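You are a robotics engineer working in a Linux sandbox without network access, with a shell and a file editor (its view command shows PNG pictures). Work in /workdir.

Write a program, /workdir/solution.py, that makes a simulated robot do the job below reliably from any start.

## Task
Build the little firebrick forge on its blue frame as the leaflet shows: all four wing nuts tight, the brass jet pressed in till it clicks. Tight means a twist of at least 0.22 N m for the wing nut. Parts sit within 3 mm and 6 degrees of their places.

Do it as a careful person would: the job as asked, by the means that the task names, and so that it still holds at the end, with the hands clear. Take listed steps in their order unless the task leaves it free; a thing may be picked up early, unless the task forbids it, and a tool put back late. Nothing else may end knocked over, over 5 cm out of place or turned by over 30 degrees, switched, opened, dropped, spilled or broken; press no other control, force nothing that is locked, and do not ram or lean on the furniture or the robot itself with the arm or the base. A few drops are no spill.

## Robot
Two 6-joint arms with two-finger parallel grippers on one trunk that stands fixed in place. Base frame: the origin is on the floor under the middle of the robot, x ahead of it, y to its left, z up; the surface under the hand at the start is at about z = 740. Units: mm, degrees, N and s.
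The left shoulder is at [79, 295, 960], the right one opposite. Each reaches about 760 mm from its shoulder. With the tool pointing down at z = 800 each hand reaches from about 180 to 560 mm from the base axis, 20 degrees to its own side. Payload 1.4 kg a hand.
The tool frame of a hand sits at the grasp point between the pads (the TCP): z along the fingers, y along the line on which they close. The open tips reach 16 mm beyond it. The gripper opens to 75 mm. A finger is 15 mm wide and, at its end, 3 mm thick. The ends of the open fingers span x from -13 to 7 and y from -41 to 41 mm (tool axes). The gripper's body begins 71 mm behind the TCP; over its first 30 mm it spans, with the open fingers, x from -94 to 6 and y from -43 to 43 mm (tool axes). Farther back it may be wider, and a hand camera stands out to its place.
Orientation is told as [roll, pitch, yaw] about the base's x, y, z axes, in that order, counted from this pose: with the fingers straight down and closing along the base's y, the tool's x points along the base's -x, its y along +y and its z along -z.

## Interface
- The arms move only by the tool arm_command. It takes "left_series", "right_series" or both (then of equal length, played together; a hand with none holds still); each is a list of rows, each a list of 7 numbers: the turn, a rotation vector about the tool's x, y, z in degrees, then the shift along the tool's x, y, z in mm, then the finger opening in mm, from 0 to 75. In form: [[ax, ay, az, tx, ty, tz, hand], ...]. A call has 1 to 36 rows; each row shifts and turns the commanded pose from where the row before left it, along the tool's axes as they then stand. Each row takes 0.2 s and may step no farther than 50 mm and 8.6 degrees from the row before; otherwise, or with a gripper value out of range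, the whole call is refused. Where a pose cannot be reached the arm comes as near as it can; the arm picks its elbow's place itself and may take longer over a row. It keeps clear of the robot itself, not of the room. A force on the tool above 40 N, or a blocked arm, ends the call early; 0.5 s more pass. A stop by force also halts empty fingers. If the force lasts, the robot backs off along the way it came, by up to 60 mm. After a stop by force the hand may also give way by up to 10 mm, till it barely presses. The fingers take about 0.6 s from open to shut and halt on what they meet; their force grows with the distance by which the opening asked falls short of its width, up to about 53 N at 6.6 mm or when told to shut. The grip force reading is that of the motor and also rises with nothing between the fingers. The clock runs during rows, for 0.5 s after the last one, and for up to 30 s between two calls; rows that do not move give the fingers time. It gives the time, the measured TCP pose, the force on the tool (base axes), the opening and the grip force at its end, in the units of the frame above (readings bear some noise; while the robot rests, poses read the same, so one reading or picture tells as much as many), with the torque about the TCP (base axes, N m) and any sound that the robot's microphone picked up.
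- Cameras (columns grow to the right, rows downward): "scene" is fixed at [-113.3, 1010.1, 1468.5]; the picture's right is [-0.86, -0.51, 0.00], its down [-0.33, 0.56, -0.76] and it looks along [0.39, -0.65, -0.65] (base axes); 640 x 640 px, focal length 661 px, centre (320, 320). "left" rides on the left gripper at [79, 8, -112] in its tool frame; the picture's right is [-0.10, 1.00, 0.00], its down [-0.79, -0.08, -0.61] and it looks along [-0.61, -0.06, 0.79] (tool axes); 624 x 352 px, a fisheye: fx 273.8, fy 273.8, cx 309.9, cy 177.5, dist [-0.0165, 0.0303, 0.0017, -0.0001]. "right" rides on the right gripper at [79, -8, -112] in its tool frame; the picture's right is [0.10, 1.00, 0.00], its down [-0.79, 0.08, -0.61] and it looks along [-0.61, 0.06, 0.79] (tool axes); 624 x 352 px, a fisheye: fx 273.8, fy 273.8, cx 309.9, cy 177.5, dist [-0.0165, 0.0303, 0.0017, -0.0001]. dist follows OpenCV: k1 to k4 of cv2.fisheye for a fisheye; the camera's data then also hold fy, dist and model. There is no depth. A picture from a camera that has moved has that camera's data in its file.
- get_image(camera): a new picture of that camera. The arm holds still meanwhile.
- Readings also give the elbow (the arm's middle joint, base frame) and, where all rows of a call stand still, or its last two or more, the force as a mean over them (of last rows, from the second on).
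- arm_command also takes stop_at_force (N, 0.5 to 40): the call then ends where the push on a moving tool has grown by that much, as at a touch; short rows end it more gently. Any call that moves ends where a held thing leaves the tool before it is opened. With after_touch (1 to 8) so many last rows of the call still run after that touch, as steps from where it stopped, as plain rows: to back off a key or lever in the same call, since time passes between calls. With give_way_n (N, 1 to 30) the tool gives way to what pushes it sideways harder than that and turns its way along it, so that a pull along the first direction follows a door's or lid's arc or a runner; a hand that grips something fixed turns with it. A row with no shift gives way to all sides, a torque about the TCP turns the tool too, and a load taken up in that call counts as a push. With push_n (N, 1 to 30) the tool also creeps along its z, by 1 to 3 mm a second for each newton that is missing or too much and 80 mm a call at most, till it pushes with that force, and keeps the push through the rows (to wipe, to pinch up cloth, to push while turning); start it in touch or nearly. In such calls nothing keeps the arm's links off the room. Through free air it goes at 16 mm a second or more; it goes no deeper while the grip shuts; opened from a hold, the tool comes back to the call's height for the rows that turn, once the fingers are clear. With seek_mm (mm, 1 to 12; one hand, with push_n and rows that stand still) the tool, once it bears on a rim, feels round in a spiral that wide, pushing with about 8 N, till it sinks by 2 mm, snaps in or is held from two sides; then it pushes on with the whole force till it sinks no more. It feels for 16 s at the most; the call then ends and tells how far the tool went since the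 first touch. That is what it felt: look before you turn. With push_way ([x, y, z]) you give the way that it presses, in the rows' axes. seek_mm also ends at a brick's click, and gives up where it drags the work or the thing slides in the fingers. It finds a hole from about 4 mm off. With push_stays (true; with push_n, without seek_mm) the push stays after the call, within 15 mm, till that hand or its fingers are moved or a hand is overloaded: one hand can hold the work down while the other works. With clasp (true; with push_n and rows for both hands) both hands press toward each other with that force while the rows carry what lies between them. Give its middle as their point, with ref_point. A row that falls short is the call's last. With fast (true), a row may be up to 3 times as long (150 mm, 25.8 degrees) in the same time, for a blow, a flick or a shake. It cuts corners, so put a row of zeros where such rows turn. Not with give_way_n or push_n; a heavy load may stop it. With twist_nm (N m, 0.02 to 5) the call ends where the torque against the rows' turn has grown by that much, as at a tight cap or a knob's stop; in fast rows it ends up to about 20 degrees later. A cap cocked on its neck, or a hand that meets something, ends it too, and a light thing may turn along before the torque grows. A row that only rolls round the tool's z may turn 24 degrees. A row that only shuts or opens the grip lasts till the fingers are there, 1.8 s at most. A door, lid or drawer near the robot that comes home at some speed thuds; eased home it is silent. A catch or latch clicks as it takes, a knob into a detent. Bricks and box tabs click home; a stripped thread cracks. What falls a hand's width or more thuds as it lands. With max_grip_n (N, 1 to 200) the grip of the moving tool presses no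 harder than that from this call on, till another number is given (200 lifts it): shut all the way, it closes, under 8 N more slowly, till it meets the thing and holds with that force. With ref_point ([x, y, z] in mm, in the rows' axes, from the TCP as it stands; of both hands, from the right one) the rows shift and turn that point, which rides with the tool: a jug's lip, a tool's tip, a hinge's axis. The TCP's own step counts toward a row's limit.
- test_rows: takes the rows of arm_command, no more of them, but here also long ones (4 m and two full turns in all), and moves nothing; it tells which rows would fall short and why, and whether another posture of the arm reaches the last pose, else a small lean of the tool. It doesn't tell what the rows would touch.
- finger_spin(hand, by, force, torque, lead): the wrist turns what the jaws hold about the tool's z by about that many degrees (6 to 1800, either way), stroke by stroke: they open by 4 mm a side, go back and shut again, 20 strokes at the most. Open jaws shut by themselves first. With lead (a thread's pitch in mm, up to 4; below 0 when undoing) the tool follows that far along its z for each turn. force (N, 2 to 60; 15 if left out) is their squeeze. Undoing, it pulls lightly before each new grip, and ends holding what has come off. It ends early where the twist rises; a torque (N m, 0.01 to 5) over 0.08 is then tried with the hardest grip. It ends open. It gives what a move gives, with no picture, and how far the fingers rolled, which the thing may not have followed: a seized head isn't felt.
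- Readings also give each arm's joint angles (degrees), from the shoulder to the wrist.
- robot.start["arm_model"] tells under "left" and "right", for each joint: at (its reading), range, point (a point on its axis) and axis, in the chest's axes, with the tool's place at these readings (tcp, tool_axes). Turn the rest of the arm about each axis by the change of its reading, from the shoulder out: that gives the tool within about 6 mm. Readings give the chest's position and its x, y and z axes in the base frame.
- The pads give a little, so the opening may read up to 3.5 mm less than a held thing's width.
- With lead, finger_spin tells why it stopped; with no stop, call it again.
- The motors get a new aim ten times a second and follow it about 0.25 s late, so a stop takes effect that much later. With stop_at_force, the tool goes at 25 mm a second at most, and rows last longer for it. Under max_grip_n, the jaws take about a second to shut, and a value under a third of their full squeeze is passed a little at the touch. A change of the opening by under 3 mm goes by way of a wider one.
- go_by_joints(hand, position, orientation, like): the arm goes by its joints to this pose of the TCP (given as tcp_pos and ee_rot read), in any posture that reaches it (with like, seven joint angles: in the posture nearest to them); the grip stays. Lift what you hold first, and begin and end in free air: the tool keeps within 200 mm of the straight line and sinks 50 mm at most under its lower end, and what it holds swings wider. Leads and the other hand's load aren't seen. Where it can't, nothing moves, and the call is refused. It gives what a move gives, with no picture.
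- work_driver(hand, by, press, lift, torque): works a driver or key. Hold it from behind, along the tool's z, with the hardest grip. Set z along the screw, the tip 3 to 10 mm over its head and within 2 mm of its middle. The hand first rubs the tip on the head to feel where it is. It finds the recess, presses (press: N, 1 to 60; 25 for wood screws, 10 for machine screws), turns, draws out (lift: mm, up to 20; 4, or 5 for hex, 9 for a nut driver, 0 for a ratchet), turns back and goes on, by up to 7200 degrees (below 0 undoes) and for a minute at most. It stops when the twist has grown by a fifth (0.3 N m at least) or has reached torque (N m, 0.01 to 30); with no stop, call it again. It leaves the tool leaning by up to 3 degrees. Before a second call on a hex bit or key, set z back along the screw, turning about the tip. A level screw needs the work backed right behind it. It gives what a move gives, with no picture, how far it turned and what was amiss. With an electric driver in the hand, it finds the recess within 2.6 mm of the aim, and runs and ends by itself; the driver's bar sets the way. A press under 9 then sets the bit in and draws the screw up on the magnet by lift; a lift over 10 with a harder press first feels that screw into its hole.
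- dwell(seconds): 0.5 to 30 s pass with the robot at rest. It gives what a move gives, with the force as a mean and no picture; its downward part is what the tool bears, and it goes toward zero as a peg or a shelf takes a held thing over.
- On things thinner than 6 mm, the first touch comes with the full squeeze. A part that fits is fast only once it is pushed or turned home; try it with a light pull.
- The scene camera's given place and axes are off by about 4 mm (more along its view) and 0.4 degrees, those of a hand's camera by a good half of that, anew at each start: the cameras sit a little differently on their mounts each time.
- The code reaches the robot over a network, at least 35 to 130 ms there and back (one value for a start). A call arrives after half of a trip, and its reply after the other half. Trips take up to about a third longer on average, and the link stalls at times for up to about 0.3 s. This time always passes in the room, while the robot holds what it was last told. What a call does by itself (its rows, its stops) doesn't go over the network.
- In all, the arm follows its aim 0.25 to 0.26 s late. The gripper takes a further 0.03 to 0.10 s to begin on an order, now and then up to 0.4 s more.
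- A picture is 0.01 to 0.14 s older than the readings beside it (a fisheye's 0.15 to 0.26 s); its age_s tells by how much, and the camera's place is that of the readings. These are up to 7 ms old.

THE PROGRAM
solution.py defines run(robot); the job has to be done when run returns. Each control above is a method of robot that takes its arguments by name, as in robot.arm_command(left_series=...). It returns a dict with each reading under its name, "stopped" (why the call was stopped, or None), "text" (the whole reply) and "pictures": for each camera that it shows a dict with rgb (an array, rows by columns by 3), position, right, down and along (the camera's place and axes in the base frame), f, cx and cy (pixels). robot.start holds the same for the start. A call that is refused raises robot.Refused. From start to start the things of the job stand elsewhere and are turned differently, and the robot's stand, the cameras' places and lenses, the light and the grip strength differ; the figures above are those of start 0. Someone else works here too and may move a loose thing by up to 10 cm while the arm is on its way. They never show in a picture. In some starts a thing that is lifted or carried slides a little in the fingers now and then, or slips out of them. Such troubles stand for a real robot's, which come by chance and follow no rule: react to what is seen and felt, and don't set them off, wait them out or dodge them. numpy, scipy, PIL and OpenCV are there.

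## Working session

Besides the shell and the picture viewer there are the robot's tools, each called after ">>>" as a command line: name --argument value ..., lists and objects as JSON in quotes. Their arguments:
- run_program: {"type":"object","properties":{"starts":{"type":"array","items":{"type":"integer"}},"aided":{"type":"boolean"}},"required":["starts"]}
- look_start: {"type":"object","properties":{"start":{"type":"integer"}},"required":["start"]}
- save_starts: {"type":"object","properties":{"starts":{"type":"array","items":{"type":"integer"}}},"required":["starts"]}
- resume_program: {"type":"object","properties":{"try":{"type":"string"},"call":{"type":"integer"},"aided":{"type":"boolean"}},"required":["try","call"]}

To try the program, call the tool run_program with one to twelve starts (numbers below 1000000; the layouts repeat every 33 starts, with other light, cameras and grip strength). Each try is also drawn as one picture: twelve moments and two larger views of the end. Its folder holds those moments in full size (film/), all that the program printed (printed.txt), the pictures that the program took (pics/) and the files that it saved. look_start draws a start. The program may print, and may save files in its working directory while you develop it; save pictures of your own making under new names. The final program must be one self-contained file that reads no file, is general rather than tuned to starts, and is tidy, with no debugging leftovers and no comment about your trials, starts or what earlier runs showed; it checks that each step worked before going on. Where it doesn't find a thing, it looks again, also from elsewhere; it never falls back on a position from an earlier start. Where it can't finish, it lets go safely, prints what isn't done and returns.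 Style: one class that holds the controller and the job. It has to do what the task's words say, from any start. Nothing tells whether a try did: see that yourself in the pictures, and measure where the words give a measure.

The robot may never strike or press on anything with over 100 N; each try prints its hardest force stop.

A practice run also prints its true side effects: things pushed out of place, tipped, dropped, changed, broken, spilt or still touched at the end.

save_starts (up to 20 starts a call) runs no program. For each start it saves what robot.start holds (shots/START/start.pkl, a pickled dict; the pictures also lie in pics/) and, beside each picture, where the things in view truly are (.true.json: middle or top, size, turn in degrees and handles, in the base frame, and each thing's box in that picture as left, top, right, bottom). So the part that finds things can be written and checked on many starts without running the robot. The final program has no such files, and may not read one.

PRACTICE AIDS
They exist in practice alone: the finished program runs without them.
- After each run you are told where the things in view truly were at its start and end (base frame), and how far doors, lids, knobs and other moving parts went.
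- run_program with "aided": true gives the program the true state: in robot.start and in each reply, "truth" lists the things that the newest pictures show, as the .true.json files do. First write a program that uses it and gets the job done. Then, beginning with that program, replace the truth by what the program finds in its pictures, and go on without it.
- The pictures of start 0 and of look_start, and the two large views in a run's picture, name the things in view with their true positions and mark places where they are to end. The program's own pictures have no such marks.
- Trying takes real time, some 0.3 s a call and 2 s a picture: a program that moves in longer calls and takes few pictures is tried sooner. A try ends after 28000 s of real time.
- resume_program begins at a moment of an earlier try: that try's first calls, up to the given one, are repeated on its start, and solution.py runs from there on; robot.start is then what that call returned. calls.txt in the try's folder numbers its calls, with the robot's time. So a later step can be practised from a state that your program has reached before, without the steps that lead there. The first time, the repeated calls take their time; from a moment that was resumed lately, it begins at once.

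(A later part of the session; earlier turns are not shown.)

```bash
cd /workdir && cat src/j_job.py
```

```text
    # ------------------------------------------------------------ the job

    def cramped(self, site):
        """The parts that would be hard to get at once the forge stands at this site."""
        return [thing for thing in self.loose()
                if norm(self.where(thing)[:2, 3] - site[:2, 3]) < 270
                and all(self.pickups(arm, thing, but=self.things, more=[(FORGE, site)])[0].max()
                        == -np.inf for arm in self.arms)]

    def prepare_site(self):
        """Clears a site that both hands reach, and takes the frame there."""
        self.empty_hands()
        sweep, in_the_way = self.choose_site()
        self.trace('SITE', sweep[-1][:2, 3], heading(sweep[-1]), [t.kind for t in in_the_way])
        off, spin = self.misfit(self.frame, sweep[-1])
        if norm(off) > 15 or abs(spin[2]) > 12:
            waiting = sorted({*in_the_way, *self.cramped(sweep[-1])},
                             key=lambda thing: (-SHAPES[thing.kind].high[2], thing.slots[0]))
            for _ in range(2):
                waiting = [thing for thing in waiting if not self.park(thing, sweep=sweep[::3])]
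            if not set(waiting) & set(in_the_way):
                self.move_frame(sweep[-1])
        for thing in self.cramped(self.where(self.frame)):
            self.park(thing)
        self.places = places(1 if self.where(self.frame)[0, 1] > 0 else -1)

    def move_frame(self, site):
        """Carries the frame to the site by two opposite studs."""
        tools, rise = self.stud_holds(site), shift(z=HOLDS['stud'].rise)
        self.checkpoint('frame')
        for arm, go in zip(self.arms, (self.reach, lambda arm, goal: self.travel({arm: goal}))):
            arm.grip = arm.opening = 36
            go(arm, rise @ self.where(self.frame) @ tools[arm])
            if not self.observe(arm, self.frame, NUDGE):
                self.frame.misses += 2
                raise Setback('the frame is not where it was')
        self.carry(tools, self.where(self.frame), 0)
        for arm in self.arms:
            self.settle(arm, self.where(self.frame) @ tools[arm], 1.5, height=3, twist=3)
            arm.grip = 0
        self.play({arm: [arm.q + arm.lag] for arm in self.arms})
        self.trace('  grip', [arm.opening for arm in self.arms])
        start = self.where(self.frame)
        for goal, up, share in ((start, 14, .5), (site, 14, .5), (site, -2, .4), (site, 0, 0)):
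            if min(arm.opening for arm in self.arms) < 4:
                break
            self.carry(tools, shift(z=up) @ goal, share)
        holder = max(self.arms, key=lambda arm: arm.opening)
        end = holder.tool @ inverse(tools[holder])
        self.put(self.frame, shift(*end[:2, 3], TABLE_Z) @ turn('z', heading(end)), 3 * SHOVE)
        for arm in self.arms:
            arm.grip, arm.burden = 36, 0.
        self.play({arm: [arm.q] * 3 for arm in self.arms})
        self.play({arm: self.straight_rows(arm, rise @ arm.tool) for arm in self.arms})
        if not all([self.observe(arm, self.frame, NUDGE) for arm in self.arms]):
            self.frame.misses += 2
        self.trace('  frame off', *self.misfit(self.frame, site))
        if self.frame.misses > 1 or norm(self.misfit(self.frame, site)[0]) > 20:
            raise Setback('the frame did not get to its place')

    def carry(self, tools, pose, share):
        """Moves both hands to their holds on the frame at this pose, bearing a share of it."""
        count = max(len(line(arm.tool, pose @ tools[arm], 12.)) for arm in self.arms) + 3
        for arm in self.arms:
            arm.burden = share * SHAPES['frame'].weight
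        self.play({arm: self.straight_rows(arm, pose @ tools[arm], 30., count) for arm in self.arms})
        self.trace('  carry', *[(arm.tool - pose @ tools[arm])[:3, 3] for arm in self.arms], [arm.opening for arm in self.arms])

    def support(self, kind):
        """The thing that a part of this kind is built onto."""
        return self.of_kind(RESTS_ON.get(kind, 'frame'))[0]

    def target(self, place, offset=(0, 0, 0)):
        """Where the part of a place is to be set down, shifted in the frame's axes."""
        beside = [self.stray(brick)[1] for brick in self.layer(place)[-1:] if place.gap]
        pose = self.where(self.frame) @ shift(*offset) @ shift(y=place.gap + sum(beside)) @ place.pose
        if place.kind in RESTS_ON:
            below = self.support(place.kind)
            pose[:3, 3] = apply(self.where(below), SHAPES[below.kind].high * EZ) - place.depth * EZ
        return pose

    def stray(self, part):
        """How far a built part is off its place, in the frame's axes."""
        return (inverse(self.where(self.frame)) @ self.where(part) - self.built[part].pose)[:3, 3]

    def layer(self, place):
        return [part for part in self.built if self.built[part].pose[2, 3] == place.pose[2, 3]]

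    def jog(self, kind):
        """Allows for the loose parts under a burner part having been jogged."""
        while kind in RESTS_ON:
            below, kind = self.support(kind), RESTS_ON[kind]
            below.doubt = NUDGE.copy() if kind == 'bored' else WOBBLE.copy()

    def peck(self, arm, place, aim, heights, force):
        """Lowers the held part at an aim in the frame's axes, and tells how far off it ends."""
        self.jog(place.kind)
        self.sink(arm, self.where(self.frame) @ aim, heights, force)
        off, spin = self.misfit(arm.held, self.target(place))
        self.trace('  peck', heights[-1], (inverse(place.pose) @ aim)[:2, 3], '->', off, spin, self.strain(arm), 'ray', unit((self.where(arm.held) - self.views[-1].camera)[:3, 3]) @ self.target(place)[:3, :3])
        return off, spin

    def seat(self, arm, place):
        """Lowers the held part onto its place, aiming anew for as long as it lands beside it."""
        middle = inverse(self.where(self.frame)) @ self.target(place)
        trim, yaw, half = np.zeros(2), 0., SHAPES[place.kind].high[0]
        slack = np.array([1.2 + bool(place.depth), 2.5 if abs(place.gap) > 5 else 1.2])
        if place.kind not in BRICKS:
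            slack[:] = 4.5
        for attempt in range(36):
            probe = bool(place.depth) * .3 * attempt ** .5 * turn('z', 137.5 * attempt)[:2, 0]
            aim = middle @ shift(*(trim + probe)) @ turn('z', yaw)
            off, spin = self.peck(arm, place, aim, [place.depth + 6, place.depth - 3], 1.5)
            trim = np.clip(trim - .6 * (off[:2] - probe), -6, 6)
            yaw = np.clip(yaw - .6 * spin[2], -2, 2)
            if 1.5 < off[2] < place.depth - 2 and norm(off[:2]) < 4.5:
                off, spin = self.peck(arm, place, aim, [-2], 3)
            if (off[2] + half * abs(spin[1]) * DEG < min(.6 * place.depth or 4.5, 4.5)
                    and all(np.abs(off[:2]) < slack + attempt / 12)
                    and abs(spin[2]) * DEG * half < slack[0] + attempt / 12):
                return
        raise Setback(f'the {place.kind} does not go into its place')

    def click_in(self, arm, place):
        """Presses the jet in till it snaps, gripping it higher in case the fingers are in the way."""
        jet = arm.held
        for force in (5, 7, 10, 13):
            if force > 5 and not self.clicked:
                self.relax(arm)
                self.attach(jet, self.support('jet'))
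                self.grip(arm, 28)
                self.glide(arm, shift(z=3) @ arm.tool)
                self.grip(arm, 0)
                self.attach(jet, arm)
            if not self.clicked:
                self.peck(arm, place, inverse(self.where(self.frame)) @ self.target(place), [-1], force)
        if not self.clicked:
            raise Setback('the jet does not click')

    def fit(self, place):
        """Fetches the part for a place and puts it there."""
        way = course(*place.entry @ self.where(self.frame)[:3, :3].T)
        arm = self.fetch(place.kind, self.target(place), way)
        part, self.clicked = arm.held, False
        self.jog(place.kind)
        self.bring(arm, self.target(place), way)
        self.checkpoint('held ' + place.kind)
        for corner in place.entry[::-1] if len(place.entry) > 1 else ():
            self.hover(arm, self.target(place, corner), 0, 2.5, 4)
        self.seat(arm, place)
        if place.kind == 'jet':
            self.click_in(arm, place)
        self.release(arm, self.support(place.kind))
        self.jog(place.kind)
        for brick in self.layer(place) if place.kind in BRICKS else ():
            brick.doubt += NUDGE
        self.observe(arm)
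        off, spin = self.misfit(part, self.target(place))
        self.trace('PUT', place.kind, off, spin, part.fit and part.fit.met)
        if abs(off[2]) > 4.5 or norm(spin[:2]) > 8:
            raise Setback(f'the {place.kind} did not stay in its place')
        self.level(part, self.target(place)[2, 3])
        self.built[part] = place

    def push(self, brick, axis):
        """Pushes a brick home along an axis of the frame with the back of a finger, if it can."""
        hold, half = HOLDS['push'], SHAPES[brick.kind].high[axis]
        sign, length = -np.sign(self.stray(brick)[axis]), abs(self.stray(brick)[axis])
        inward = sign * self.where(self.frame)[:3, axis]
        row = sorted(self.layer(self.built[brick]), key=lambda other: sign * other.pose[1, 3])
        row = row[row.index(brick):] if axis else [brick]
        way = course(-(length + 7) * inward, -(length + 7) * inward + hold.rise * EZ)
        end = (shift(*(length - half - 5) * inward) @ self.where(brick)
               @ turn('z', 90 - 90 * axis) @ hold.headings)
        plans = []
        for arm in self.arms:
            merit, tools = self.options(arm, 'push', end, way, 0, row)
            merit += 2 * hold.merits - norm((arm.tool - end[0])[:3, 3]) / 100
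            plans.append((merit.max(), arm, tools[merit.argmax()]))
        merit, arm, tool = max(plans, key=lambda plan: plan[0])
        self.trace('PUSH', brick.kind, axis, sign * length, arm.hand, merit, 'tilt %.0f' % (180 - lean(tool)), self.posture(arm, tool)[0])
        if merit == -np.inf:
            return False
        start, arm.grip, arm.opening = shift(*-(length + 7) * inward) @ tool, 0, 0
        self.reach(arm, way[-1] @ tool)
        self.observe(arm)
        self.glide(arm, start)
        self.settle(arm, start, 2, height=1.5, twist=1)
        self.shove(arm, row, axis, sign, shift(*5 * inward) @ start)
        self.glide(arm, shift(*-7 * inward) @ arm.tool, 6.)
        self.lift(arm, hold.rise)
        self.observe(arm, brick, NUDGE)
        self.trace('  row', *[self.stray(brick)[:2] for brick in row])
        return True

    def shove(self, arm, row, axis, sign, goal):
        """Edges the finger on, in steps that shrink as the row's first brick nears its place."""
        axes, half = self.where(self.frame)[:3, :3], SHAPES[row[0].kind].high[axis]
        inward, height, force = sign * axes[:, axis], goal[2, 3], 0.
        here, there = self.posture(arm, np.array([goal, shift(*10 * inward) @ goal]))[0]
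        lead = .9 * np.clip(there - here, -FRICTION, FRICTION)
        for _ in range(18):
            order = (self.order(arm, self.posture(arm, goal)[0]) + lead
                     + self.thrust(arm, goal[:3, 3], force * inward))
            self.play({arm: np.linspace(arm.q + arm.lag, order, 4)[1:]})
            front = sign * apply(inverse(self.where(self.frame)), arm.tool[:3, 3])[axis] + 4.3
            moving = 0
            for brick in row:
                driven = front + half - sign * brick.pose[axis, 3]
                brick.pose = shift(*sign * max(driven, 0) * np.eye(3)[axis]) @ brick.pose
                brick.doubt += NUDGE * (driven > -4)
                moving += driven > -2 and sign * self.stray(brick)[axis] < -3
                front = sign * brick.pose[axis, 3] + half - .5
            self.observe(arm)
            miss = -self.stray(row[0])
            self.trace('  pushed', (arm.tool - goal)[:3, 3] @ axes, '%.1f' % (arm.tool[2, 3] - height), *[self.stray(brick)[:2] for brick in row], wrap(heading(row[0].pose), 180))
            if sign * miss[axis] < .6 or norm((goal - arm.tool)[:3, 3]) > 20:
                return
            step = np.r_[np.clip(.4 * miss[:2], -.8, .8), .5 * (height - arm.tool[2, 3])]
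            step[axis] = sign * np.clip(.6 * sign * miss[axis] - 1.5 * (not force), .8 * bool(force), 4.5)
            goal, force = shift(*axes @ step) @ goal, max(moving, force, 1)

    def tidy(self, place):
        """Pushes the bricks of a layer home, and takes up again those that are still far off."""
        axes = {'flat': (1,) if place.depth else (0, 1), 'bored': (0, 1)}.get(place.kind, ())
        for limit in np.arange(1.4, 2.3, .15):
            faults = sorted(((abs(self.stray(brick)[axis]), brick, axis) for axis in axes
                             for brick in self.layer(place)), key=lambda fault: -fault[0])
            if not any(self.push(brick, axis) for size, brick, axis in faults if size > limit):
                break
        for brick in self.layer(place):
            if norm(self.stray(brick)[:2]) > min(2 + self.whim / 5, 2.7) and any(
                    self.pickups(arm, brick)[0].max() > -np.inf for arm in self.arms):
                self.built.pop(brick).done = False
                raise Setback(f'a {brick.kind} brick has to be set again')

    def wing_stroke(self, nut):
        """The hand that turns a nut best, and its poses through a stroke, in the frame's axes."""
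        hold, plans = HOLDS['wings'], []
        tools = (shift(*self.built[nut].pose[:2, 3], BAR_TOP) @ hold.headings)[:, None] @ hold.poses
        poses = self.where(self.frame) @ tools.reshape(-1, 4, 4)
        for arm in self.arms:
            low, high = (self.merits(arm, poses, way, hold.width, self.obstacles(arm, [nut], False),
                                     leeway=3).reshape(len(tools), -1)
                         for way in (course(4 * EZ), hold.way))
            for count in (21, 17, 13):
                spans = (np.arange(len(tools))[:, None] - np.arange(count)) % len(tools)
                merit = low[spans].min(1) + .1 * high[spans[:, count // 2]] + hold.merits + count
                first, tilt = np.unravel_index(merit.argmax(), merit.shape)
                plans.append((merit.max(), arm, tools[spans[first], tilt]))
        merit, arm, stroke = max(plans, key=lambda plan: plan[0])
        self.trace('TURN', arm.hand, merit, len(stroke), 'tilt %.0f' % (180 - lean(stroke[0])), *self.posture(arm, self.where(self.frame) @ stroke[[0, -1]])[0])
        if merit == -np.inf:
            raise Setback('no room to turn the nut')
        return arm, stroke

    def swing(self, arm, poses, force=0., **options):
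        """Turns the hand through poses in the frame's axes, pressing down with that force."""
        poses = self.where(self.frame) @ np.concatenate([poses[:1], poses])
        path = self.posture(arm, poses)[0]
        tip = apply(poses[0], FINGERTIP)
        orders = [self.order(arm, q) + joint_torques(arm.base, q, tip, -force * EZ) / STIFFNESS
                  for q in path] + .8 * np.clip(3 * np.gradient(path, axis=0), -FRICTION, FRICTION)
        return self.play({arm: eased(orders, 50, swing=24 if 'fast' in options else 8.2)}, **options)

    def twist(self, arm):
        """The tightening torque about the upright, told by how far the last joint gives."""
        return self.strain(arm)[5] * STIFFNESS[5] / arm.tool[2, 2]

    def screw_down(self, nut):
        """Runs a wing nut down its stud, stroke by stroke, and tightens it."""
        hold, (arm, stroke) = HOLDS['wings'], self.wing_stroke(nut)
        middle = at = len(stroke) // 2
        arm.grip = arm.opening = hold.width
        self.reach(arm, shift(z=hold.rise) @ self.where(self.frame) @ stroke[at])
        self.observe(arm)
        self.glide(arm, self.where(self.frame) @ stroke[at])
        for count in range(26):
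            self.swing(arm, stroke[at::-1], fast=True)
            self.anchor(arm)
            self.grip(arm, 0, max_grip_n=20)
            self.swing(arm, stroke, 3 + self.whim, twist_nm=.3)
            at = int(np.argmax((self.where(self.frame) @ stroke)[:, :3, 1] @ arm.tool[:3, 1]))
            self.trace('  stroke', count, at, arm.opening, self.strain(arm), self.twist(arm), apply(inverse(self.where(self.frame) @ stroke[at]) @ arm.tool, FINGERTIP) - FINGERTIP)
            while at + 1 < len(stroke) and self.twist(arm) < TIGHT:
                self.swing(arm, stroke[at:at + 2], 1, max_grip_n=200)
                at += 1
                self.trace('  tighten', at, arm.opening, self.strain(arm), self.twist(arm), self.reply[arm.hand + '_torque'][2])
            twist, gripped = self.twist(arm), arm.opening > 10
            if twist > TIGHT / 2:
                self.relax(arm)
            self.grip(arm, hold.width, max_grip_n=200)
            if twist >= TIGHT or not gripped:
                break
        self.sight_nut(arm, nut)
        self.swing(arm, stroke[np.linspace(at, middle, abs(at - middle) + 1).round().astype(int)])
        self.lift(arm, hold.rise)
        if not gripped:
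            self.built.pop(nut)
            nut.misses = 9
        if twist < TIGHT or not gripped or nut.pose[2, 3] > BAR_TOP + 3.5:
            raise Setback('the nut is not tight')

    def sight_nut(self, arm, nut):
        """Sees how far down its stud a nut has got, and how its wings stand."""
        self.things.remove(nut)
        self.observe(arm)
        self.things.append(nut)
        poses = (shift(*self.built[nut].pose[:2, 3], BAR_TOP + np.array([[0], [3], [6]]))
                 @ turn('z', np.arange(0, 180, 22.5))).reshape(-1, 4, 4)
        self.put(nut, poses[0], PICTURE_NOISE, self.frame)
        fit = self.best_fit(self.views[-1], nut, poses, spread(.4, 1, .5, 10), .55, self.remember())
        self.trace('  nut', nut.pose[:3, 3], fit and fit.met)

    def build(self, place):
        if place not in self.built.values():
            self.fit(place)
        part = next(part for part in self.built if self.built[part] is place)
        if place.kind in BRICKS and place not in self.places[:2]:
            self.tidy(place)
        if place.kind == 'nut':
            self.checkpoint('screw')
            self.screw_down(part)
        place.done = True
        self.trace('DONE', place.kind, self.stray(part))

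    def find_lost(self):
        """Looks after the things that were missed in the pictures, and searches for those gone."""
        for thing in list(self.things):
            if thing.misses > 1 and thing not in self.built and thing.kind != 'leaflet':
                form = SHAPES[thing.kind]
                self.last_seen = apply(self.where(thing), form.centre)
                self.trace('LOST', thing.kind, thing.misses, self.last_seen)
                if thing.misses < 9:
                    thing.doubt += SHOVE
                    self.look_at(self.last_seen + form.high[2] / 2 * EZ, form.radius / 2)
                if thing.misses < 9 and thing.fit and thing.fit.good or thing is self.frame and self.built:
                    thing.misses = 0
                else:
                    self.things.remove(thing)
        for kind in SHAPES:
            if kind != 'rest':
                self.search(kind, self.last_seen)
        self.frame = self.of_kind('frame')[0]

    def back_off(self):
        """Takes both hands into free air after a setback."""
        for arm in self.arms:
            arm.burden, arm.aim = 0., forward(arm.base, arm.q)
            self.anchor(arm)
            if not arm.held:
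                self.grip(arm, arm.opening + 10 * (arm.grip < arm.opening - 3), max_grip_n=200)
            load = arm.held and (SHAPES[arm.held.kind], arm.held.pose)
            if self.clearance(arm, arm.tool[None], arm.opening, self.obstacles(arm), load)[0] < 12:
                self.lift(arm, 35)
            try:
                self.check_grip(arm)
            except Setback:
                pass
            self.observe(arm, arm.held, SLIP)

    def next_step(self):
        """The name of the first step that is still to do, and the step; or None."""
        if not self.surveyed:
            return 'finding the parts', self.survey
        if not self.places:
            return 'setting the frame up', self.prepare_site
        for number, place in enumerate(self.places, 1):
            if not place.done:
                return f'part {number}, {place.kind}', lambda: self.build(place)
        if not self.reviewed:
            return 'the last check', self.review
        return None

    def review(self):
        """Looks the forge over, and pushes the loose brick under the burner home if need be."""
        bored = self.support('nozzle')
        for side in (1, -1):
            self.jog('jet')
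            self.look_at(apply(self.where(bored), np.array([50. * side, 0, 34])), 20)
        for limit in (1.4, 1.8, 2.2):
            if abs(self.stray(bored)[0]) > limit:
                self.push(bored, 0)
        self.reviewed = True

    def work(self):
        """Does one step after another, each up to eight times."""
        setbacks = {}
        while self.next_step():
            name, step = self.next_step()
            self.checkpoint(name)
            self.whim = setbacks.get(name, 0)
            try:
                if self.whim and self.whim % 2 == 0:
                    self.empty_hands()
                if self.surveyed:
                    self.find_lost()
                step()
            except (Setback, self.robot.Refused) as trouble:
                print(f'{name}: {trouble}')
                self.trace('SETBACK', name, trouble)
                setbacks[name] = self.whim + 1
                self.back_off()
                if setbacks[name] == 8:
                    return

    def finish(self):
        """Puts down what is held, takes the hands clear and tells what is not done."""
        for arm in self.arms:
            try:
                self.empty_hands()
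                self.travel({arm: self.home(arm)})
            except (Setback, self.robot.Refused) as trouble:
                print(f'clearing the {arm.hand} hand: {trouble}')
        for part in self.built:
            self.trace('END', part.kind, self.stray(part), lean(self.where(part)), part.misses)
            if norm(self.stray(part)[:2]) > 3:
                print(f'Not done: a {part.kind} sits {norm(self.stray(part)[:2]):.1f} mm off its place.')
        print(f'Not done: {self.next_step()[0]}, and all after it.' if self.next_step()
              else 'All parts are in.')
```

```bash
cd /workdir && cat dev/harness.py dev/x_full.py dev/mk.py dev/lg.sh dev/ed.py; cat dev/ov.py
```

```text
# ================= development harness
import pickle, time, traceback, sys
np.set_printoptions(precision=1, suppress=True, linewidth=200)
class Wrap:
    def __init__(s, robot, n=0):
        s.r, s.n, s.start, s.Refused, s.t = robot, n, robot.start, robot.Refused, 0
        s.log = open('log.txt', 'w'); s.truth = {}
    def __getattr__(s, name):
        def call(**kw):
            s.n += 1
            r = getattr(s.r, name)(**kw)
            s.t = r.get('time', s.t)
            if r.get('truth'): s.truth = r['truth']
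            extra = {k: v for k, v in r.items() if not k.startswith(('left_', 'right_', 'left joints', 'right joints', 'chest', 'time', 'text', 'truth', 'pictures', 'taken', 'stopped', 'age'))}
            if extra: print(f'[{s.n} {s.t:.0f}]', name, extra, file=s.log, flush=True)
            return r
        return call
class Pk(pickle.Pickler):
    def persistent_id(s, o):
        if o is Record: return 'R'
        for k, f in enumerate(FORMS):
            if o is f: return k
class Un(pickle.Unpickler):
    def persistent_load(s, k): return Record if k == 'R' else FORMS[k]
FORMS = [PALM, CAMERA_ARM, *FINGERS.values(), *ARM_LINKS]
KIND = {'forge frame':'frame','flat firebrick':'flat','bored firebrick':'bored','long firebrick':'long','short firebrick':'short','clamp bar':'bar','burner nozzle':'nozzle','burner pipe':'pipe','air bell':'bell','wing nut':'nut','burner rest':'rest'}
class Dev(ForgeBuilder):
    def trace(s, *w):
        print(f'[{s.robot.n} {s.robot.t:.0f}]', *['%.2f' % x if isinstance(x, float) else x for x in w], file=s.robot.log, flush=True)
    def checkpoint(s, name):
        s.trace('CHECKPOINT', name)
        d = {k: v for k, v in s.__dict__.items() if k != 'robot'}
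        if name != 'survey': d['views'] = []
        Pk(open(f'ck_{s.robot.n}.pkl', 'wb')).dump(d)
    def play(s, orders, **k):
        r = ForgeBuilder.play(s, orders, **k)
        with open('moves.pkl', 'ab') as f:
            for a in orders: pickle.dump((s.robot.n, a.hand, a.q, a.lag, s.load_torques(a, a.q), s.reply[a.hand + '_ft_force'], s.reply[a.hand + '_torque'], a.opening, a.held and a.held.kind, a.base, a.tool), f)
        return r
    def look(s, arm):
        v = ForgeBuilder.look(s, arm); v.n = s.robot.n
        return v
    def sight_all(s, view, *a, **k):
        r = ForgeBuilder.sight_all(s, view, *a, **k)
        s.place_view(view)
        with open('seen.pkl', 'ab') as f:
            pickle.dump((view.n, view.arm.hand, view.camera, view.arm.tool, view.arm.opening, [(t.kind, s.where(t)) for t in s.things], view.arm.q, view.arm.lag, view.arm.errors), f)
        return r
def begin(robot, resume=None):
    if resume:
        import glob
        n = resume[1]; b = Dev.__new__(Dev); b.__dict__ = Un(open(f'/workdir/runs/{resume[0]}/ck_{n}.pkl', 'rb')).load(); b.robot = Wrap(robot, n)
        return b
    return Dev(Wrap(robot))
def run(robot):
    b=begin(robot)
    try:
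        b.work(); b.checkpoint('end'); b.finish()
    except Exception as e:
        traceback.print_exc(file=b.robot.log); b.robot.log.flush(); print('CRASH',repr(e))
# usage: mk.py script.py  -> solution.py = src + harness + script
import sys,glob
s=''.join(open(f).read() for f in sorted(glob.glob('/workdir/src/*.py')))+open('/workdir/dev/harness.py').read()+open(sys.argv[1]).read()
compile(s,'solution.py','exec'); open('/workdir/solution.py','w').write(s)
# lg.sh RUN [from-pattern] : condensed log
grep -v -e candidate -e confirm -e ' see ' /workdir/runs/$1/log.txt | sed -n "/${2:-.}/,\$p" | sed -e 's/  */ /g; s/\[ /[/g; s/ \]/]/g; s/-0\. /0 /g; s/\. / /g; s/\.\]/]/g' | cut -c1-200
# tiny editing helper
def rep(f, a, b, n=1):
    f = '/workdir/src/' + f if '/' not in f else f
    s = open(f).read()
    assert s.count(a) == n, (f, s.count(a), a[:70])
    open(f, 'w').write(s.replace(a, b))
def between(f, a, z, b):
    f = '/workdir/src/' + f if '/' not in f else f
    s = open(f).read()
    assert s.count(a) == 1, (f, s.count(a), a[:70])
    i = s.index(a); j = s.index(z, i + 1) if z else len(s)
    open(f, 'w').write(s[:i] + b + s[j:])
# ov.py RUN SCALE COLS call... : overlays of what the filter believed -> tmp/m.png ; CROP=x0,y0,x1,y1 (in the turned picture)
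import sys; sys.path.insert(0,'/workdir/dev')
from lib import *
import json
def load(f):
    out=[]; h=open(f,'rb')
    while True:
        try: out.append(pickle.load(h))
        except EOFError: return out
def picfiles(run):
    calls=[int(l.split()[0].rstrip(':.')) for l in open(f'/workdir/runs/{run}/calls.txt') if 'get_image' in l]
    files=[f for f in sorted(glob.glob(f'/workdir/runs/{run}/pics/*.png')) if not os.path.basename(f).startswith('000')]
    return dict(zip(calls[::-1],files[::-1]))
def show(run,n,scale=2,raw=False):
    S=load(f'/workdir/runs/{run}/seen.pkl'); s=min(S[::-1],key=lambda s:abs(s[0]-n))
    n,hand,cam,tool,op,things=s[:6]; f=picfiles(run)[n]
    pic=json.load(open(f[:-4]+'.json')); pic['rgb']=cv2.imread(f)[:,:,::-1]
    b=ForgeBuilder.__new__(ForgeBuilder); b.things=[Record(kind=k,pose=T,parent=None) for k,T in things]
    v=Record(rgb=pic['rgb'],lens=make_lens(pic),camera=cam,robot=[(*x,1.) for x in b.hand_bodies(tool,op)])
    im=cv2.resize(v.rgb[::-1,::-1,::-1],None,fx=scale,fy=scale,interpolation=cv2.INTER_CUBIC) if raw else overlay(b,v,scale)
    if os.environ.get('CROP'):
        x0,y0,x1,y1=[int(int(x)*scale) for x in os.environ['CROP'].split(',')]; im=im[y0:y1,x0:x1]
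    return im,n
if __name__=='__main__':
    R=[show(sys.argv[1],abs(int(n)),int(sys.argv[2]),int(n)<0) for n in sys.argv[4:]]
    mont([r[0] for r in R],'/workdir/tmp/m.png',int(sys.argv[3]),1,[r[1] for r in R])
```

```bash
cd /workdir && grep -n -E "PICK|PARK|FETCH|SETBACK|DONE|TURN|PUT|LOST|SEARCH|  nut |stop" runs/039_start52/log.txt | awk -F: '$1>0' | sed -n '/DONE bar/,$p' | cut -c1-200 | head -120
```

```text
510:[451 614] DONE bar [-3.2 -0.4  0.2]
512:[451 614] FETCH bar 12.65 [5, 4]
513:[451 614] PICK bar right [ 475.2 -317.5  760.4] tilt 16 [-0.   0.   4.7] [ -2.1  40.3 103.6  21.   -7.5 -24.3]
533:[471 644] PUT bar [0.4 0.8 1.8] [0.1 0.9 0.4] 0.81
534:[471 644] DONE bar [1.  0.9 0.2]
536:[471 644] FETCH nut 14.72 [7, 3]
537:[471 644] PICK nut left [ 283.8 -149.3  759.5] tilt 14 [-0.   0.   3.4] [-62.7  63.4  58.1  47.2  -2.7 -11.5]
560:[493 677] PUT nut [1.1 1.4 3.3] [-1.1 -0.2 -0. ] 0.80
562:[493 677] TURN left 29.41 21 tilt 14 [-30.2  14.8 103.4  55.1   9.9  43.2] [ -29.9   18.5   98.3   69.5  -13.8 -106.7]
575:[554 833] stop stopped in row 1 (left hand): the held thing left the tool; the commanded pose is now the measured one
577:[561 851] stop stopped in row 14 (left hand): the torque grew by the amount asked; the commanded pose is now the measured one
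583:[568 858]   nut [ 82.4  55.2 151.4] 0.77
584:[570 863] DONE nut [ 0.4  0.2 -6.1]
586:[570 863] FETCH nut 14.66 [6, 7]
587:[570 863] PICK nut right [ 383.8 -339.9  759.5] tilt 14 [0.  0.  3.4] [ -7.2  27.2 127.3  10.7  -3.2 -10.2]
607:[589 887] PUT nut [-0.4  1.4  2.6] [ 2.2  0.6 -0. ] 0.80
609:[589 887] TURN right 29.66 21 tilt 14 [ 43.5  28.   84.7  68.6  14.5 103.2] [ 43.7  24.5  90.   55.2  -9.9 -46.6]
611:[596 899] stop stopped in row 8 (right hand): the held thing left the tool; the commanded pose is now the measured one
636:[656 1030] stop stopped in row 1 (right hand): the held thing left the tool; the commanded pose is now the measured one
640:[673 1070] stop stopped in row 6 (right hand): the torque grew by the amount asked; the commanded pose is now the measured one
644:[678 1074]   nut [-82.1  54.6 151.6] 0.73
645:[680 1079] DONE nut [-0.1 -0.4 -5.9]
647:[680 1079] FETCH nut 11.48 [7, 1]
648:[680 1079] PICK nut left [232.  -47.6 758.2] tilt 6 [0.  0.  2.6] [-63.4  56.7  74.1  57.8   0.3  -8.2]
671:[704 1115] PUT nut [-0.6 -0.6  2. ] [-0.4  2.5 -0. ] 0.79
673:[704 1115] TURN left 28.74 21 tilt 14 [-22.8  37.2  70.5  66.9  11.1  50.7] [-22.5  40.8  64.4  79.3 -14.1 -98.9]
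687:[771 1297] stop stopped in row 5 (left hand): the torque grew by the amount asked; the commanded pose is now the measured one
693:[778 1304]   nut [ 82.6 -54.7 151.7] 0.68
694:[780 1309] DONE nut [ 0.6  0.3 -5.8]
696:[780 1309] FETCH nut 13.83 [3, 6]
697:[780 1309] PICK nut right [ 291.8 -355.2  759.4] tilt 14 [0.  0.  3.4] [-13.1  13.7 148.4   5.4   8.4  39.5]
717:[800 1334] PUT nut [0.2 0.2 1.8] [0.6 0.5 0. ] 0.75
719:[800 1334] TURN right 27.68 21 tilt 30 [28.3 47.3 54.6 74.2 30.4 87.3] [ 40.9  43.1  61.8  66.5 -28.5 -72.7]
733:[867 1505] stop stopped in row 20 (right hand): the torque grew by the amount asked; the commanded pose is now the measured one
737:[876 1522] stop stopped in row 14 (right hand): the held thing left the tool; the commanded pose is now the measured one
749:[888 1537]   nut [-82.1 -55.1 151.7] 0.80
750:[890 1543] SETBACK part 15, nut the nut is not tight
754:[896 1546] FETCH nut 14.13 [3, 6]
755:[896 1546] PICK nut left [454.4 -27.1 910.9] tilt 29 [-0.   0.   4.8] [-38.7  41.   67.6  45.2  -2.5  -6.8]
766:[909 1565] SETBACK part 15, nut the nut is not in the hand
767:[912 1568] stop stopped in row 3 (left hand): the held thing left the tool; the commanded pose is now the measured one
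771:[917 1572] FETCH nut 22.21 [3, 6]
772:[917 1572] PICK nut left [453.7 -23.9 922.3] tilt 28 [0.  0.  4.8] [-39.3  42.1  62.8  50.7   3.6   5.8]
774:[919 1573] SETBACK part 15, nut the nut is not where it was
778:[925 1578] LOST nut 4 [459.6 -27.4 911.2]
780:[927 1580] FETCH nut 28.07 [3, 6]
781:[927 1580] PICK nut left [451.4 -15.7 921. ] tilt 28 [-0.   0.   4.8] [-37.2  39.9  66.9  48.6  -4.8  -8.7]
787:[935 1589] SETBACK part 15, nut the nut is not in the hand
791:[942 1594] FETCH nut 21.37 [3, 6]
792:[942 1594] PICK nut left [446.7 -17.8 921.1] tilt 27 [-0.   0.   4.8] [-37.9  39.8  66.8  49.1  -4.   -7.4]
798:[948 1600] SETBACK part 15, nut the nut is not in the hand
802:[955 1606] FETCH nut 25.17 [3, 6]
803:[955 1606] PICK nut left [446.  -16.8 919.5] tilt 28 [-0.  -0.   4.8] [-38.   39.1  68.7  47.4  -3.6  -7.2]
809:[961 1612] SETBACK part 15, nut the nut is not in the hand
813:[968 1618] FETCH nut 28.63 [3, 6]
814:[968 1618] PICK nut left [446.2 -16.1 919.2] tilt 28 [-0.   0.   4.8] [-37.9  39.   68.9  47.1  -3.7  -7.5]
820:[975 1625] SETBACK part 15, nut the nut is not in the hand
824:[982 1631] FETCH nut 35.19 [3, 6]
825:[982 1631] PICK nut left [445.2 -14.8 918.3] tilt 38 [0.  0.  5.6] [-37.4  29.8  87.7  27.5  -4.9  -7.1]
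831:[989 1638] SETBACK part 15, nut the nut is not in the hand
```

```bash
cd /workdir && sh dev/lg.sh 039_start52 'DONE bar' | sed -n '20,330p' | grep -v -e inhand -e settle | cut -c1-170
```

```text
[471 644] FETCH nut 14.72 [7, 3]
[471 644] PICK nut left [283.8 -149.3 759.5] tilt 14 [0 0 3.4] [-62.7 63.4 58.1 47.2 -2.7 -11.5]
[479 659] grip 13.40
[481 661] BRING [346.3 131.6 897.2] [-30.3 13.2 104.8 51.1 0.6 -0.7]
[483 665] CHECKPOINT held nut
[485 668] peck 2.90 [0 -0] -> [-2.4 1.4 8.1] [-0.3 0.2 -0] [0.3 1.3 1.1 -0.8 -0.1 -0.5] ray [-0.4 -0.6 -0.7]
[487 671] peck 2.90 [1.2 -0.6] -> [0.4 0.8 2.2] [-0.1 -0.1 -0] [0.2 0.9 0.2 0.1 -0.2 -0.3] ray [-0.4 -0.6 -0.7]
[489 673] peck -2 [1.2 -0.6] -> [0.4 0.9 2.2] [-0.2 0.2 -0] [0.3 1.7 1 -0.7 -0.2 -0.5] ray [-0.4 -0.6 -0.7]
[492 677] released 29.30
[493 677] PUT nut [1.1 1.4 3.3] [-1.1 -0.2 -0] 0.80
[493 677] CHECKPOINT screw
[493 677] TURN left 29.41 21 tilt 14 [-30.2 14.8 103.4 55.1 9.9 43.2] [-29.9 18.5 98.3 69.5 -13.8 -106.7]
[500 694] stroke 0 20 13.90 [0.1 1.4 -0.4 0.5 0.7 -0.8] 0.15 [-2.3 -1.1 2.7]
[505 707] stroke 1 20 14.90 [0.1 1.1 0.1 0.3 -0.2 -0.9] 0.17 [1.7 -1.3 1.7]
[510 720] stroke 2 20 14.90 [0.1 1.1 0 0.2 0.7 -0.8] 0.15 [-1.6 -0.8 2.7]
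[515 733] stroke 3 20 14.90 [0.1 1.1 0.2 0.1 0.5 -0.8] 0.15 [-1.7 -0.6 2.2]
[520 746] stroke 4 20 14.90 [0.1 1.1 0.1 0.3 0.5 -1] 0.18 [-1 -0.5 2.4]
[525 760] stroke 5 20 14.90 [0.2 0.9 0.3 0 0.2 -0.8] 0.15 [-1.3 -0.7 2.6]
[530 773] stroke 6 20 14.90 [0 1.1 0 0.2 0.3 -0.6] 0.11 [0 -1.3 2.2]
[535 786] stroke 7 20 14.90 [0.1 1 0.2 0 0.2 -0.7] 0.13 [-0.1 -1.1 2.2]
[540 800] stroke 8 20 14.90 [0.2 1.2 -0.1 0.5 0.1 -1.1] 0.20 [-0.1 -0.5 2.3]
[545 813] stroke 9 20 14.90 [0 1.1 0.1 0.3 0.1 -1] 0.19 [0.9 -0.9 2]
[550 827] stroke 10 20 14.90 [0.2 0.9 0.4 0.1 -0.1 -1.1] 0.20 [0.4 -0.6 2.1]
[554 833] stop stopped in row 1 (left hand): the held thing left the tool; the commanded pose is now the measured one
[556 840] stroke 11 20 14.90 [0 1.2 0 0.3 0.3 -0.8] 0.15 [0.6 -1.3 2.1]
[561 851] stop stopped in row 14 (left hand): the torque grew by the amount asked; the commanded pose is now the measured one
[562 852] stroke 12 11 14.60 [0.1 0 0 0 0 0.1] -0.01 [1.5 -0.3 1.5]
[563 853] tighten 12 14.20 [0.1 0.4 0.1 0.2 -0.9 -3.2] 0.57 0.40
[564 855] tighten 13 14.20 [-0.1 0.5 -0.1 0.4 -0.8 -3.2] 0.58 0.46
[565 856] tighten 14 14.40 [-0.1 0.6 -0.2 0.6 -0.8 -3.9] 0.71 0.63
[568 858] nut [82.4 55.2 151.4] 0.77
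[570 863] DONE nut [0.4 0.2 -6.1]
[570 863] CHECKPOINT part 13, nut
[570 863] FETCH nut 14.66 [6, 7]
[570 863] PICK nut right [383.8 -339.9 759.5] tilt 14 [0 0 3.4] [-7.2 27.2 127.3 10.7 -3.2 -10.2]
[577 873] grip 13.40
[579 874] BRING [349.6 -32.7 897.1] [44.1 21.3 94 47.8 -3 -8.2]
[581 878] CHECKPOINT held nut
[583 881] peck 2.90 [0 -0] -> [0 0.6 1.7] [0 0.3 -0] [-0.1 0.6 0.5 0 0.2 -0.1] ray [0.4 -0.6 -0.7]
[585 882] peck -2 [0 -0] -> [0 0.6 1.7] [0 0.3 0] [-0.2 1 1.6 -0.9 0.5 -0] ray [0.4 -0.6 -0.7]
[588 887] released 29.30
[589 887] PUT nut [-0.4 1.4 2.6] [2.2 0.6 -0] 0.80
[589 887] CHECKPOINT screw
[589 887] TURN right 29.66 21 tilt 14 [43.5 28 84.7 68.6 14.5 103.2] [43.7 24.5 90 55.2 -9.9 -46.6]
[596 899] stop stopped in row 8 (right hand): the held thing left the tool; the commanded pose is now the measured one
[597 900] stroke 0 5 14.90 [0 0 0 0.4 0.4 -0] 0.00 [-4.5 -1.3 1.7]
[598 901] tighten 6 14.40 [-0.3 -0.7 0.6 0.5 -0.7 -0.4] 0.08 0.05
[599 902] tighten 7 14.40 [-0.1 -0.5 0.5 0.7 -0.8 -0.7] 0.12 0.03
[600 904] tighten 8 14.40 [-0.1 -0.7 0.6 0.7 -0.6 -0.7] 0.12 0.06
[601 905] tighten 9 14.40 [-0.2 -0.8 0.7 0.7 -0.4 -0.5] 0.10 0.09
[602 907] tighten 10 14.40 [0 -0.7 0.7 0.7 -0.5 -0.9] 0.16 0.06
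[603 908] tighten 11 14.40 [0 -0.4 0.6 1 -0.3 -0.8] 0.14 0.09
[604 910] tighten 12 14.40 [-0.1 -0.2 0.4 1.2 -0.1 -0.5] 0.10 0.10
[605 911] tighten 13 14.40 [-0.1 -0.1 0.4 1.2 0 -0.5] 0.09 0.07
[606 912] tighten 14 14.40 [0 0 0.2 1.5 0 -0.7] 0.13 0.04
[607 914] tighten 15 14.40 [-0.1 0.3 -0.2 1.7 0.4 -0.4] 0.08 0.07
[608 915] tighten 16 14.40 [-0.1 0.4 -0.2 1.7 0.4 -0.7] 0.12 0.10
[609 917] tighten 17 14.40 [0 0.5 -0.2 1.6 0.4 -0.8] 0.15 0.04
[610 918] tighten 18 14.40 [0.1 0.4 0.2 1.2 0.6 -0.6] 0.11 0.06
[611 920] tighten 19 14.40 [0.1 0.6 0.1 1.2 0.6 -0.9] 0.16 0.08
[612 921] tighten 20 14.40 [0 0.8 -0.2 1.3 0.9 -0.8] 0.14 0.05
[617 934] stroke 1 20 14.90 [0.1 1.2 0.1 0.8 0 -0.9] 0.16 [-0.9 0 2.7]
[622 946] stroke 2 20 14.90 [0.2 1.2 0.2 0.5 -0.3 -0.6] 0.10 [-0.3 -0.8 2.6]
[627 959] stroke 3 20 14.90 [0.2 1.1 0.3 0.7 -0.1 -0.7] 0.12 [-1.9 -0.3 3]
[632 972] stroke 4 20 14.90 [0.1 1.3 0.1 0.6 -0.3 -0.8] 0.14 [0.1 0.1 2.2]
[637 984] stroke 5 20 14.90 [0 1.3 0 0.7 -0.3 -0.5] 0.09 [1.1 0.5 2.3]
[642 997] stroke 6 20 14.90 [0.1 1.3 0 0.8 -0.3 -1] 0.18 [-0.4 -0.3 2.7]
[647 1010] stroke 7 20 14.90 [0 1.2 0.1 0.6 -0.3 -0.8] 0.14 [1.2 0.4 2.2]
[652 1023] stroke 8 20 14.90 [0 1 0.5 0 -0.6 -0.7] 0.12 [2.3 -0.1 1.9]
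[656 1030] stop stopped in row 1 (right hand): the held thing left the tool; the commanded pose is now the measured one
[658 1036] stroke 9 20 14.90 [0.1 1.4 -0.2 0.9 -0.4 -0.9] 0.16 [-0.1 -0.2 2.6]
[663 1048] stroke 10 20 14.90 [0.2 1.2 0.1 0.7 -0.3 -1] 0.18 [-0.7 -0.4 2.8]
[668 1061] stroke 11 20 14.90 [0 1 0.4 0.1 -0.6 -0.7] 0.12 [2.5 0.1 2.1]
[673 1070] stop stopped in row 6 (right hand): the torque grew by the amount asked; the commanded pose is now the measured one
[674 1070] stroke 12 3 27.10 [0.2 0 0 -0.2 0.2 -1.6] 0.29 [5 -1.7 0.8]
[675 1072] tighten 4 19.40 [0.1 -0.6 0.3 -0.3 1.2 -4.3] 0.77 0.61
[678 1074] nut [-82.1 54.6 151.6] 0.73
[680 1079] DONE nut [-0.1 -0.4 -5.9]
[680 1079] CHECKPOINT part 14, nut
[680 1079] FETCH nut 11.48 [7, 1]
[680 1079] PICK nut left [232 -47.6 758.2] tilt 6 [0 0 2.6] [-63.4 56.7 74.1 57.8 0.3 -8.2]
[690 1094] grip 13.40
[692 1096] BRING [455.8 133.1 897.1] [-16.2 34.4 76.1 70.7 -2.8 103.6]
[694 1104] CHECKPOINT held nut
[696 1106] peck 2.90 [0 0] -> [-0.5 -0.7 5.5] [-0.6 0.1 -0] [0 1 0.4 -0.1 0.4 0.2] ray [0.5 -0.1 -0.9]
[698 1109] peck 2.90 [0.1 0.6] -> [0.6 -0.8 2.4] [-0.6 -0.2 0] [0 0.8 0 0.4 0.2 0.1] ray [0.5 -0.1 -0.9]
[700 1111] peck -2 [0.1 0.6] -> [0.6 -1.1 1] [-0.9 0.2 -0] [-0.1 1.8 0.4 0.4 0.5 0.2] ray [0.5 -0.1 -0.9]
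[703 1115] released 29.50
[704 1115] PUT nut [-0.6 -0.6 2] [-0.4 2.5 -0] 0.79
[704 1115] CHECKPOINT screw
[704 1115] TURN left 28.74 21 tilt 14 [-22.8 37.2 70.5 66.9 11.1 50.7] [-22.5 40.8 64.4 79.3 -14.1 -98.9]
[711 1135] stroke 0 20 14.90 [0.1 0.9 0.8 -0.3 0 -0.7] 0.13 [0 -0.6 2.6]
[716 1149] stroke 1 20 14.90 [0 1.2 0.2 0.2 0.4 -0.5] 0.10 [-0.7 -0.5 2.8]
[721 1162] stroke 2 20 14.90 [0.1 1.6 -0.3 0.6 0.4 -0.7] 0.13 [-1.9 -0.1 2.6]
[726 1176] stroke 3 20 14.90 [0.1 1.3 0.2 0.2 0.4 -0.7] 0.13 [-1.2 -0.5 3.1]
[731 1190] stroke 4 20 14.90 [0 1.3 0.1 0.3 0.3 -0.8] 0.15 [0.1 -0.6 2.6]
[736 1203] stroke 5 20 14.90 [0 1.1 0.4 0.1 0.3 -0.9] 0.16 [0.7 -0.8 2.5]
[741 1218] stroke 6 20 14.90 [0 1 0.6 0 0.1 -0.8] 0.15 [1.2 -0.4 2.2]
[746 1231] stroke 7 20 14.90 [0.1 1.7 -0.6 0.8 0.2 -0.7] 0.13 [-0.3 -0.3 2.6]
[751 1246] stroke 8 20 14.90 [0 1.1 0.5 -0.1 0.3 -0.7] 0.13 [-0.3 -0.8 3]
[756 1260] stroke 9 20 14.90 [0 0.9 0.7 -0.3 0.2 -0.5] 0.10 [0.9 -0.8 2.7]
[761 1274] stroke 10 20 14.90 [0.1 1.6 -0.3 0.6 0 -0.9] 0.16 [0.4 -0.7 2.5]
[766 1287] stroke 11 20 14.90 [0 1.5 -0.3 0.7 0.1 -1] 0.19 [0.8 -0.5 2.7]
[771 1297] stop stopped in row 5 (left hand): the torque grew by the amount asked; the commanded pose is now the measured one
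[772 1298] stroke 12 2 21.60 [-0.1 0 0 0 0 -0.4] 0.07 [-5.2 4 2.9]
[773 1299] tighten 3 20.60 [-0.8 -0.7 0.6 0 -0.6 -3.3] 0.60 0.49
[774 1300] tighten 4 20.40 [-0.8 -0.5 0.3 0.5 -0.6 -3.8] 0.68 0.49
[775 1302] tighten 5 20.40 [-0.8 -0.5 0.6 0.5 -0.6 -4.2] 0.77 0.60
[778 1304] nut [82.6 -54.7 151.7] 0.68
[780 1309] DONE nut [0.6 0.3 -5.8]
[780 1309] CHECKPOINT part 15, nut
[780 1309] FETCH nut 13.83 [3, 6]
[780 1309] PICK nut right [291.8 -355.2 759.4] tilt 14 [0 0 3.4] [-13.1 13.7 148.4 5.4 8.4 39.5]
[788 1319] grip 13.40
[790 1321] BRING [460 -31.4 897] [34.9 41.8 62.4 58.6 -0.6 -0.2]
[792 1325] CHECKPOINT held nut
[794 1328] peck 2.90 [0 0] -> [-0.2 0 1.9] [0 0 0] [0.1 0.4 0.4 -0.1 -0.1 -0.1] ray [0.4 -0.6 -0.7]
[796 1330] peck -2 [0 0] -> [0 0.1 1.8] [-0.1 0 0] [0 1.2 1.4 -0.7 0.1 -0] ray [0.4 -0.6 -0.7]
[799 1334] released 29.30
[800 1334] PUT nut [0.2 0.2 1.8] [0.6 0.5 0] 0.75
[800 1334] CHECKPOINT screw
[800 1334] TURN right 27.68 21 tilt 30 [28.3 47.3 54.6 74.2 30.4 87.3] [40.9 43.1 61.8 66.5 -28.5 -72.7]
[807 1348] stroke 0 20 35.50 [0.3 1.5 0.1 0.8 0.6 -0.6] 0.11 [-0.6 0 3.4]
[812 1361] stroke 1 20 14.20 [0.2 2 -0.9 1.6 0.6 -1] 0.20 [-0.3 0.8 2.8]
[817 1373] stroke 2 20 14.90 [0.3 2 -0.9 1.6 0.5 -0.7] 0.13 [-0.2 0.8 2.8]
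[822 1387] stroke 3 20 14.90 [0.2 1.8 -0.4 1 0.5 -0.5] 0.09 [0.8 0.2 2]
[827 1400] stroke 4 20 14.90 [0.3 1.6 -0.2 1 0.1 -0.8] 0.15 [0.7 0.2 3]
[832 1413] stroke 5 20 14.90 [0.3 1.6 -0.1 0.9 0.4 -0.7] 0.13 [0.1 0.2 3.1]
[837 1426] stroke 6 20 14.90 [0.3 1.8 -0.3 1 0.4 -0.8] 0.15 [-0.4 0.2 1.8]
[842 1438] stroke 7 20 14.90 [0.4 1.6 -0.1 0.9 0.1 -0.9] 0.17 [0 0 3.2]
[847 1451] stroke 8 20 14.90 [0.3 1.6 0.1 0.7 0.3 -0.6] 0.12 [0.1 0 2]
[852 1464] stroke 9 20 14.90 [0.3 1.9 -0.6 1.2 0.3 -0.6] 0.11 [0.3 0.2 2.6]
[857 1478] stroke 10 20 14.40 [0.3 1.2 0.7 0.1 0.4 -0.4] 0.07 [0.3 -0.3 2.5]
[862 1492] stroke 11 20 14.20 [0.2 1.5 0.4 0.4 0.6 -0.4] 0.08 [-0.1 0 1.1]
[867 1505] stop stopped in row 20 (right hand): the torque grew by the amount asked; the commanded pose is now the measured one
[868 1506] stroke 12 18 13.90 [0 0 0 0 0 -0] 0.00 [-0.9 -0.1 1.3]
[869 1508] tighten 19 13.40 [0.3 0.9 -0.2 0.7 -0.5 -1.6] 0.32 0.24
[870 1509] tighten 20 13.40 [0.3 1.4 -1 1.4 -0.4 -2] 0.39 0.31
[876 1522] stop stopped in row 14 (right hand): the held thing left the tool; the commanded pose is now the measured one
[877 1523] stroke 13 11 1.20 [-0.1 0.2 0 -0.5 0.7 -0.1] 0.02 [13.9 -5.9 -4.2]
[878 1524] tighten 12 0.00 [0.1 1 -0.2 -2.6 -0.4 -0.4] 0.08 0.05
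[879 1526] tighten 13 0.00 [0.3 1.2 -0.5 -2.3 -0.8 -0.9] 0.17 0.04
[880 1527] tighten 14 0.00 [0.2 0.9 -0.1 -2.6 -0.4 -0.5] 0.10 0.01
[881 1529] tighten 15 0.00 [0.1 0.9 -0.2 -2.5 -0.2 -0.3] 0.07 0.04
[882 1530] tighten 16 0.00 [0 1 -0.3 -2.3 -0.2 -0.5] 0.09 0.05
[883 1532] tighten 17 0.00 [0.1 1.3 -0.9 -1.4 -0.3 -0.7] 0.13 0.03
[884 1533] tighten 18 0.00 [0.1 1.2 -0.8 -1.4 -0.4 -0.6] 0.13 -0.01
[885 1535] tighten 19 0.00 [0 0.9 -0.2 -1.9 -0.3 -0.3] 0.06 0.08
[886 1536] tighten 20 0.00 [0.1 0.9 -0.3 -1.6 -0.3 -0.8] 0.17 0.05
[888 1537] nut [-82.1 -55.1 151.7] 0.80
[890 1543] SETBACK part 15, nut the nut is not tight
[896 1546] CHECKPOINT part 15, nut
[896 1546] FETCH nut 14.13 [3, 6]
[896 1546] PICK nut left [454.4 -27.1 910.9] tilt 29 [0 0 4.8] [-38.7 41 67.6 45.2 -2.5 -6.8]
[905 1559] grip 13.00
[907 1561] BRING [459.8 -31.7 897] [-39.7 47 54.6 57.3 4 8]
[908 1564] excess [-0.5 -0.8 -2.4 1.1 1 1.7]
[909 1565] then [-0.5 -0.9 -2.3 1 1 1.6]
[909 1565] SETBACK part 15, nut the nut is not in the hand
[912 1568] stop stopped in row 3 (left hand): the held thing left the tool; the commanded pose is now the measured one
[917 1572] CHECKPOINT part 15, nut
[917 1572] FETCH nut 22.21 [3, 6]
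[917 1572] PICK nut left [453.7 -23.9 922.3] tilt 28 [0 0 4.8] [-39.3 42.1 62.8 50.7 3.6 5.8]
[919 1573] SETBACK part 15, nut the nut is not where it was
[925 1578] CHECKPOINT part 15, nut
[925 1578] LOST nut 4 [459.6 -27.4 911.2]
[927 1580] FETCH nut 28.07 [3, 6]
[927 1580] PICK nut left [451.4 -15.7 921] tilt 28 [0 0 4.8] [-37.2 39.9 66.9 48.6 -4.8 -8.7]
[935 1589] grip 2.20
[935 1589] SETBACK part 15, nut the nut is not in the hand
[942 1594] CHECKPOINT part 15, nut
[942 1594] FETCH nut 21.37 [3, 6]
[942 1594] PICK nut left [446.7 -17.8 921.1] tilt 27 [0 0 4.8] [-37.9 39.8 66.8 49.1 -4 -7.4]
[948 1600] grip 2.20
[948 1600] SETBACK part 15, nut the nut is not in the hand
[955 1606] CHECKPOINT part 15, nut
[955 1606] FETCH nut 25.17 [3, 6]
[955 1606] PICK nut left [446 -16.8 919.5] tilt 28 [0 0 4.8] [-38 39.1 68.7 47.4 -3.6 -7.2]
[961 1612] grip 2.20
[961 1612] SETBACK part 15, nut the nut is not in the hand
[968 1618] CHECKPOINT part 15, nut
[968 1618] FETCH nut 28.63 [3, 6]
[968 1618] PICK nut left [446.2 -16.1 919.2] tilt 28 [0 0 4.8] [-37.9 39 68.9 47.1 -3.7 -7.5]
[975 1625] grip 2.20
[975 1625] SETBACK part 15, nut the nut is not in the hand
[982 1631] CHECKPOINT part 15, nut
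[982 1631] FETCH nut 35.19 [3, 6]
[982 1631] PICK nut left [445.2 -14.8 918.3] tilt 38 [0 0 5.6] [-37.4 29.8 87.7 27.5 -4.9 -7.1]
[989 1638] grip 2.20
[989 1638] SETBACK part 15, nut the nut is not in the hand
[996 1644] CHECKPOINT end
[998 1649] END flat [4.5 -0.6 0.4] 0.08 0
[998 1649] END flat [0.4 -1.4 0.3] 0.17 0
[998 1649] END flat [-1.4 -0.6 0.1] 0.51 0
[998 1649] END long [1 0.2 0.6] 0.25 0
[998 1649] END long [0.1 -0.2 0.4] 0.29 0
[998 1649] END short [-0.7 0.4 0.7] 0.52 0
[998 1649] END flat [1.5 0.3 0.2] 0.22 0
[998 1649] END bored [-0.2 -0.2 0.6] 0.24 0
[998 1649] END flat [-1.2 0.9 0] 0.10 0
[998 1649] END bar [0.1 -1.1 0.6] 0.81 0
[998 1649] END bar [-0.6 0.1 0.3] 0.47 0
[998 1649] END nut [0.4 0.1 -6.8] 0.97 0
[998 1649] END nut [0.6 -0.4 -6.4] 0.65 0
[998 1649] END nut [0.5 -0.5 -6.5] 0.85 0
```

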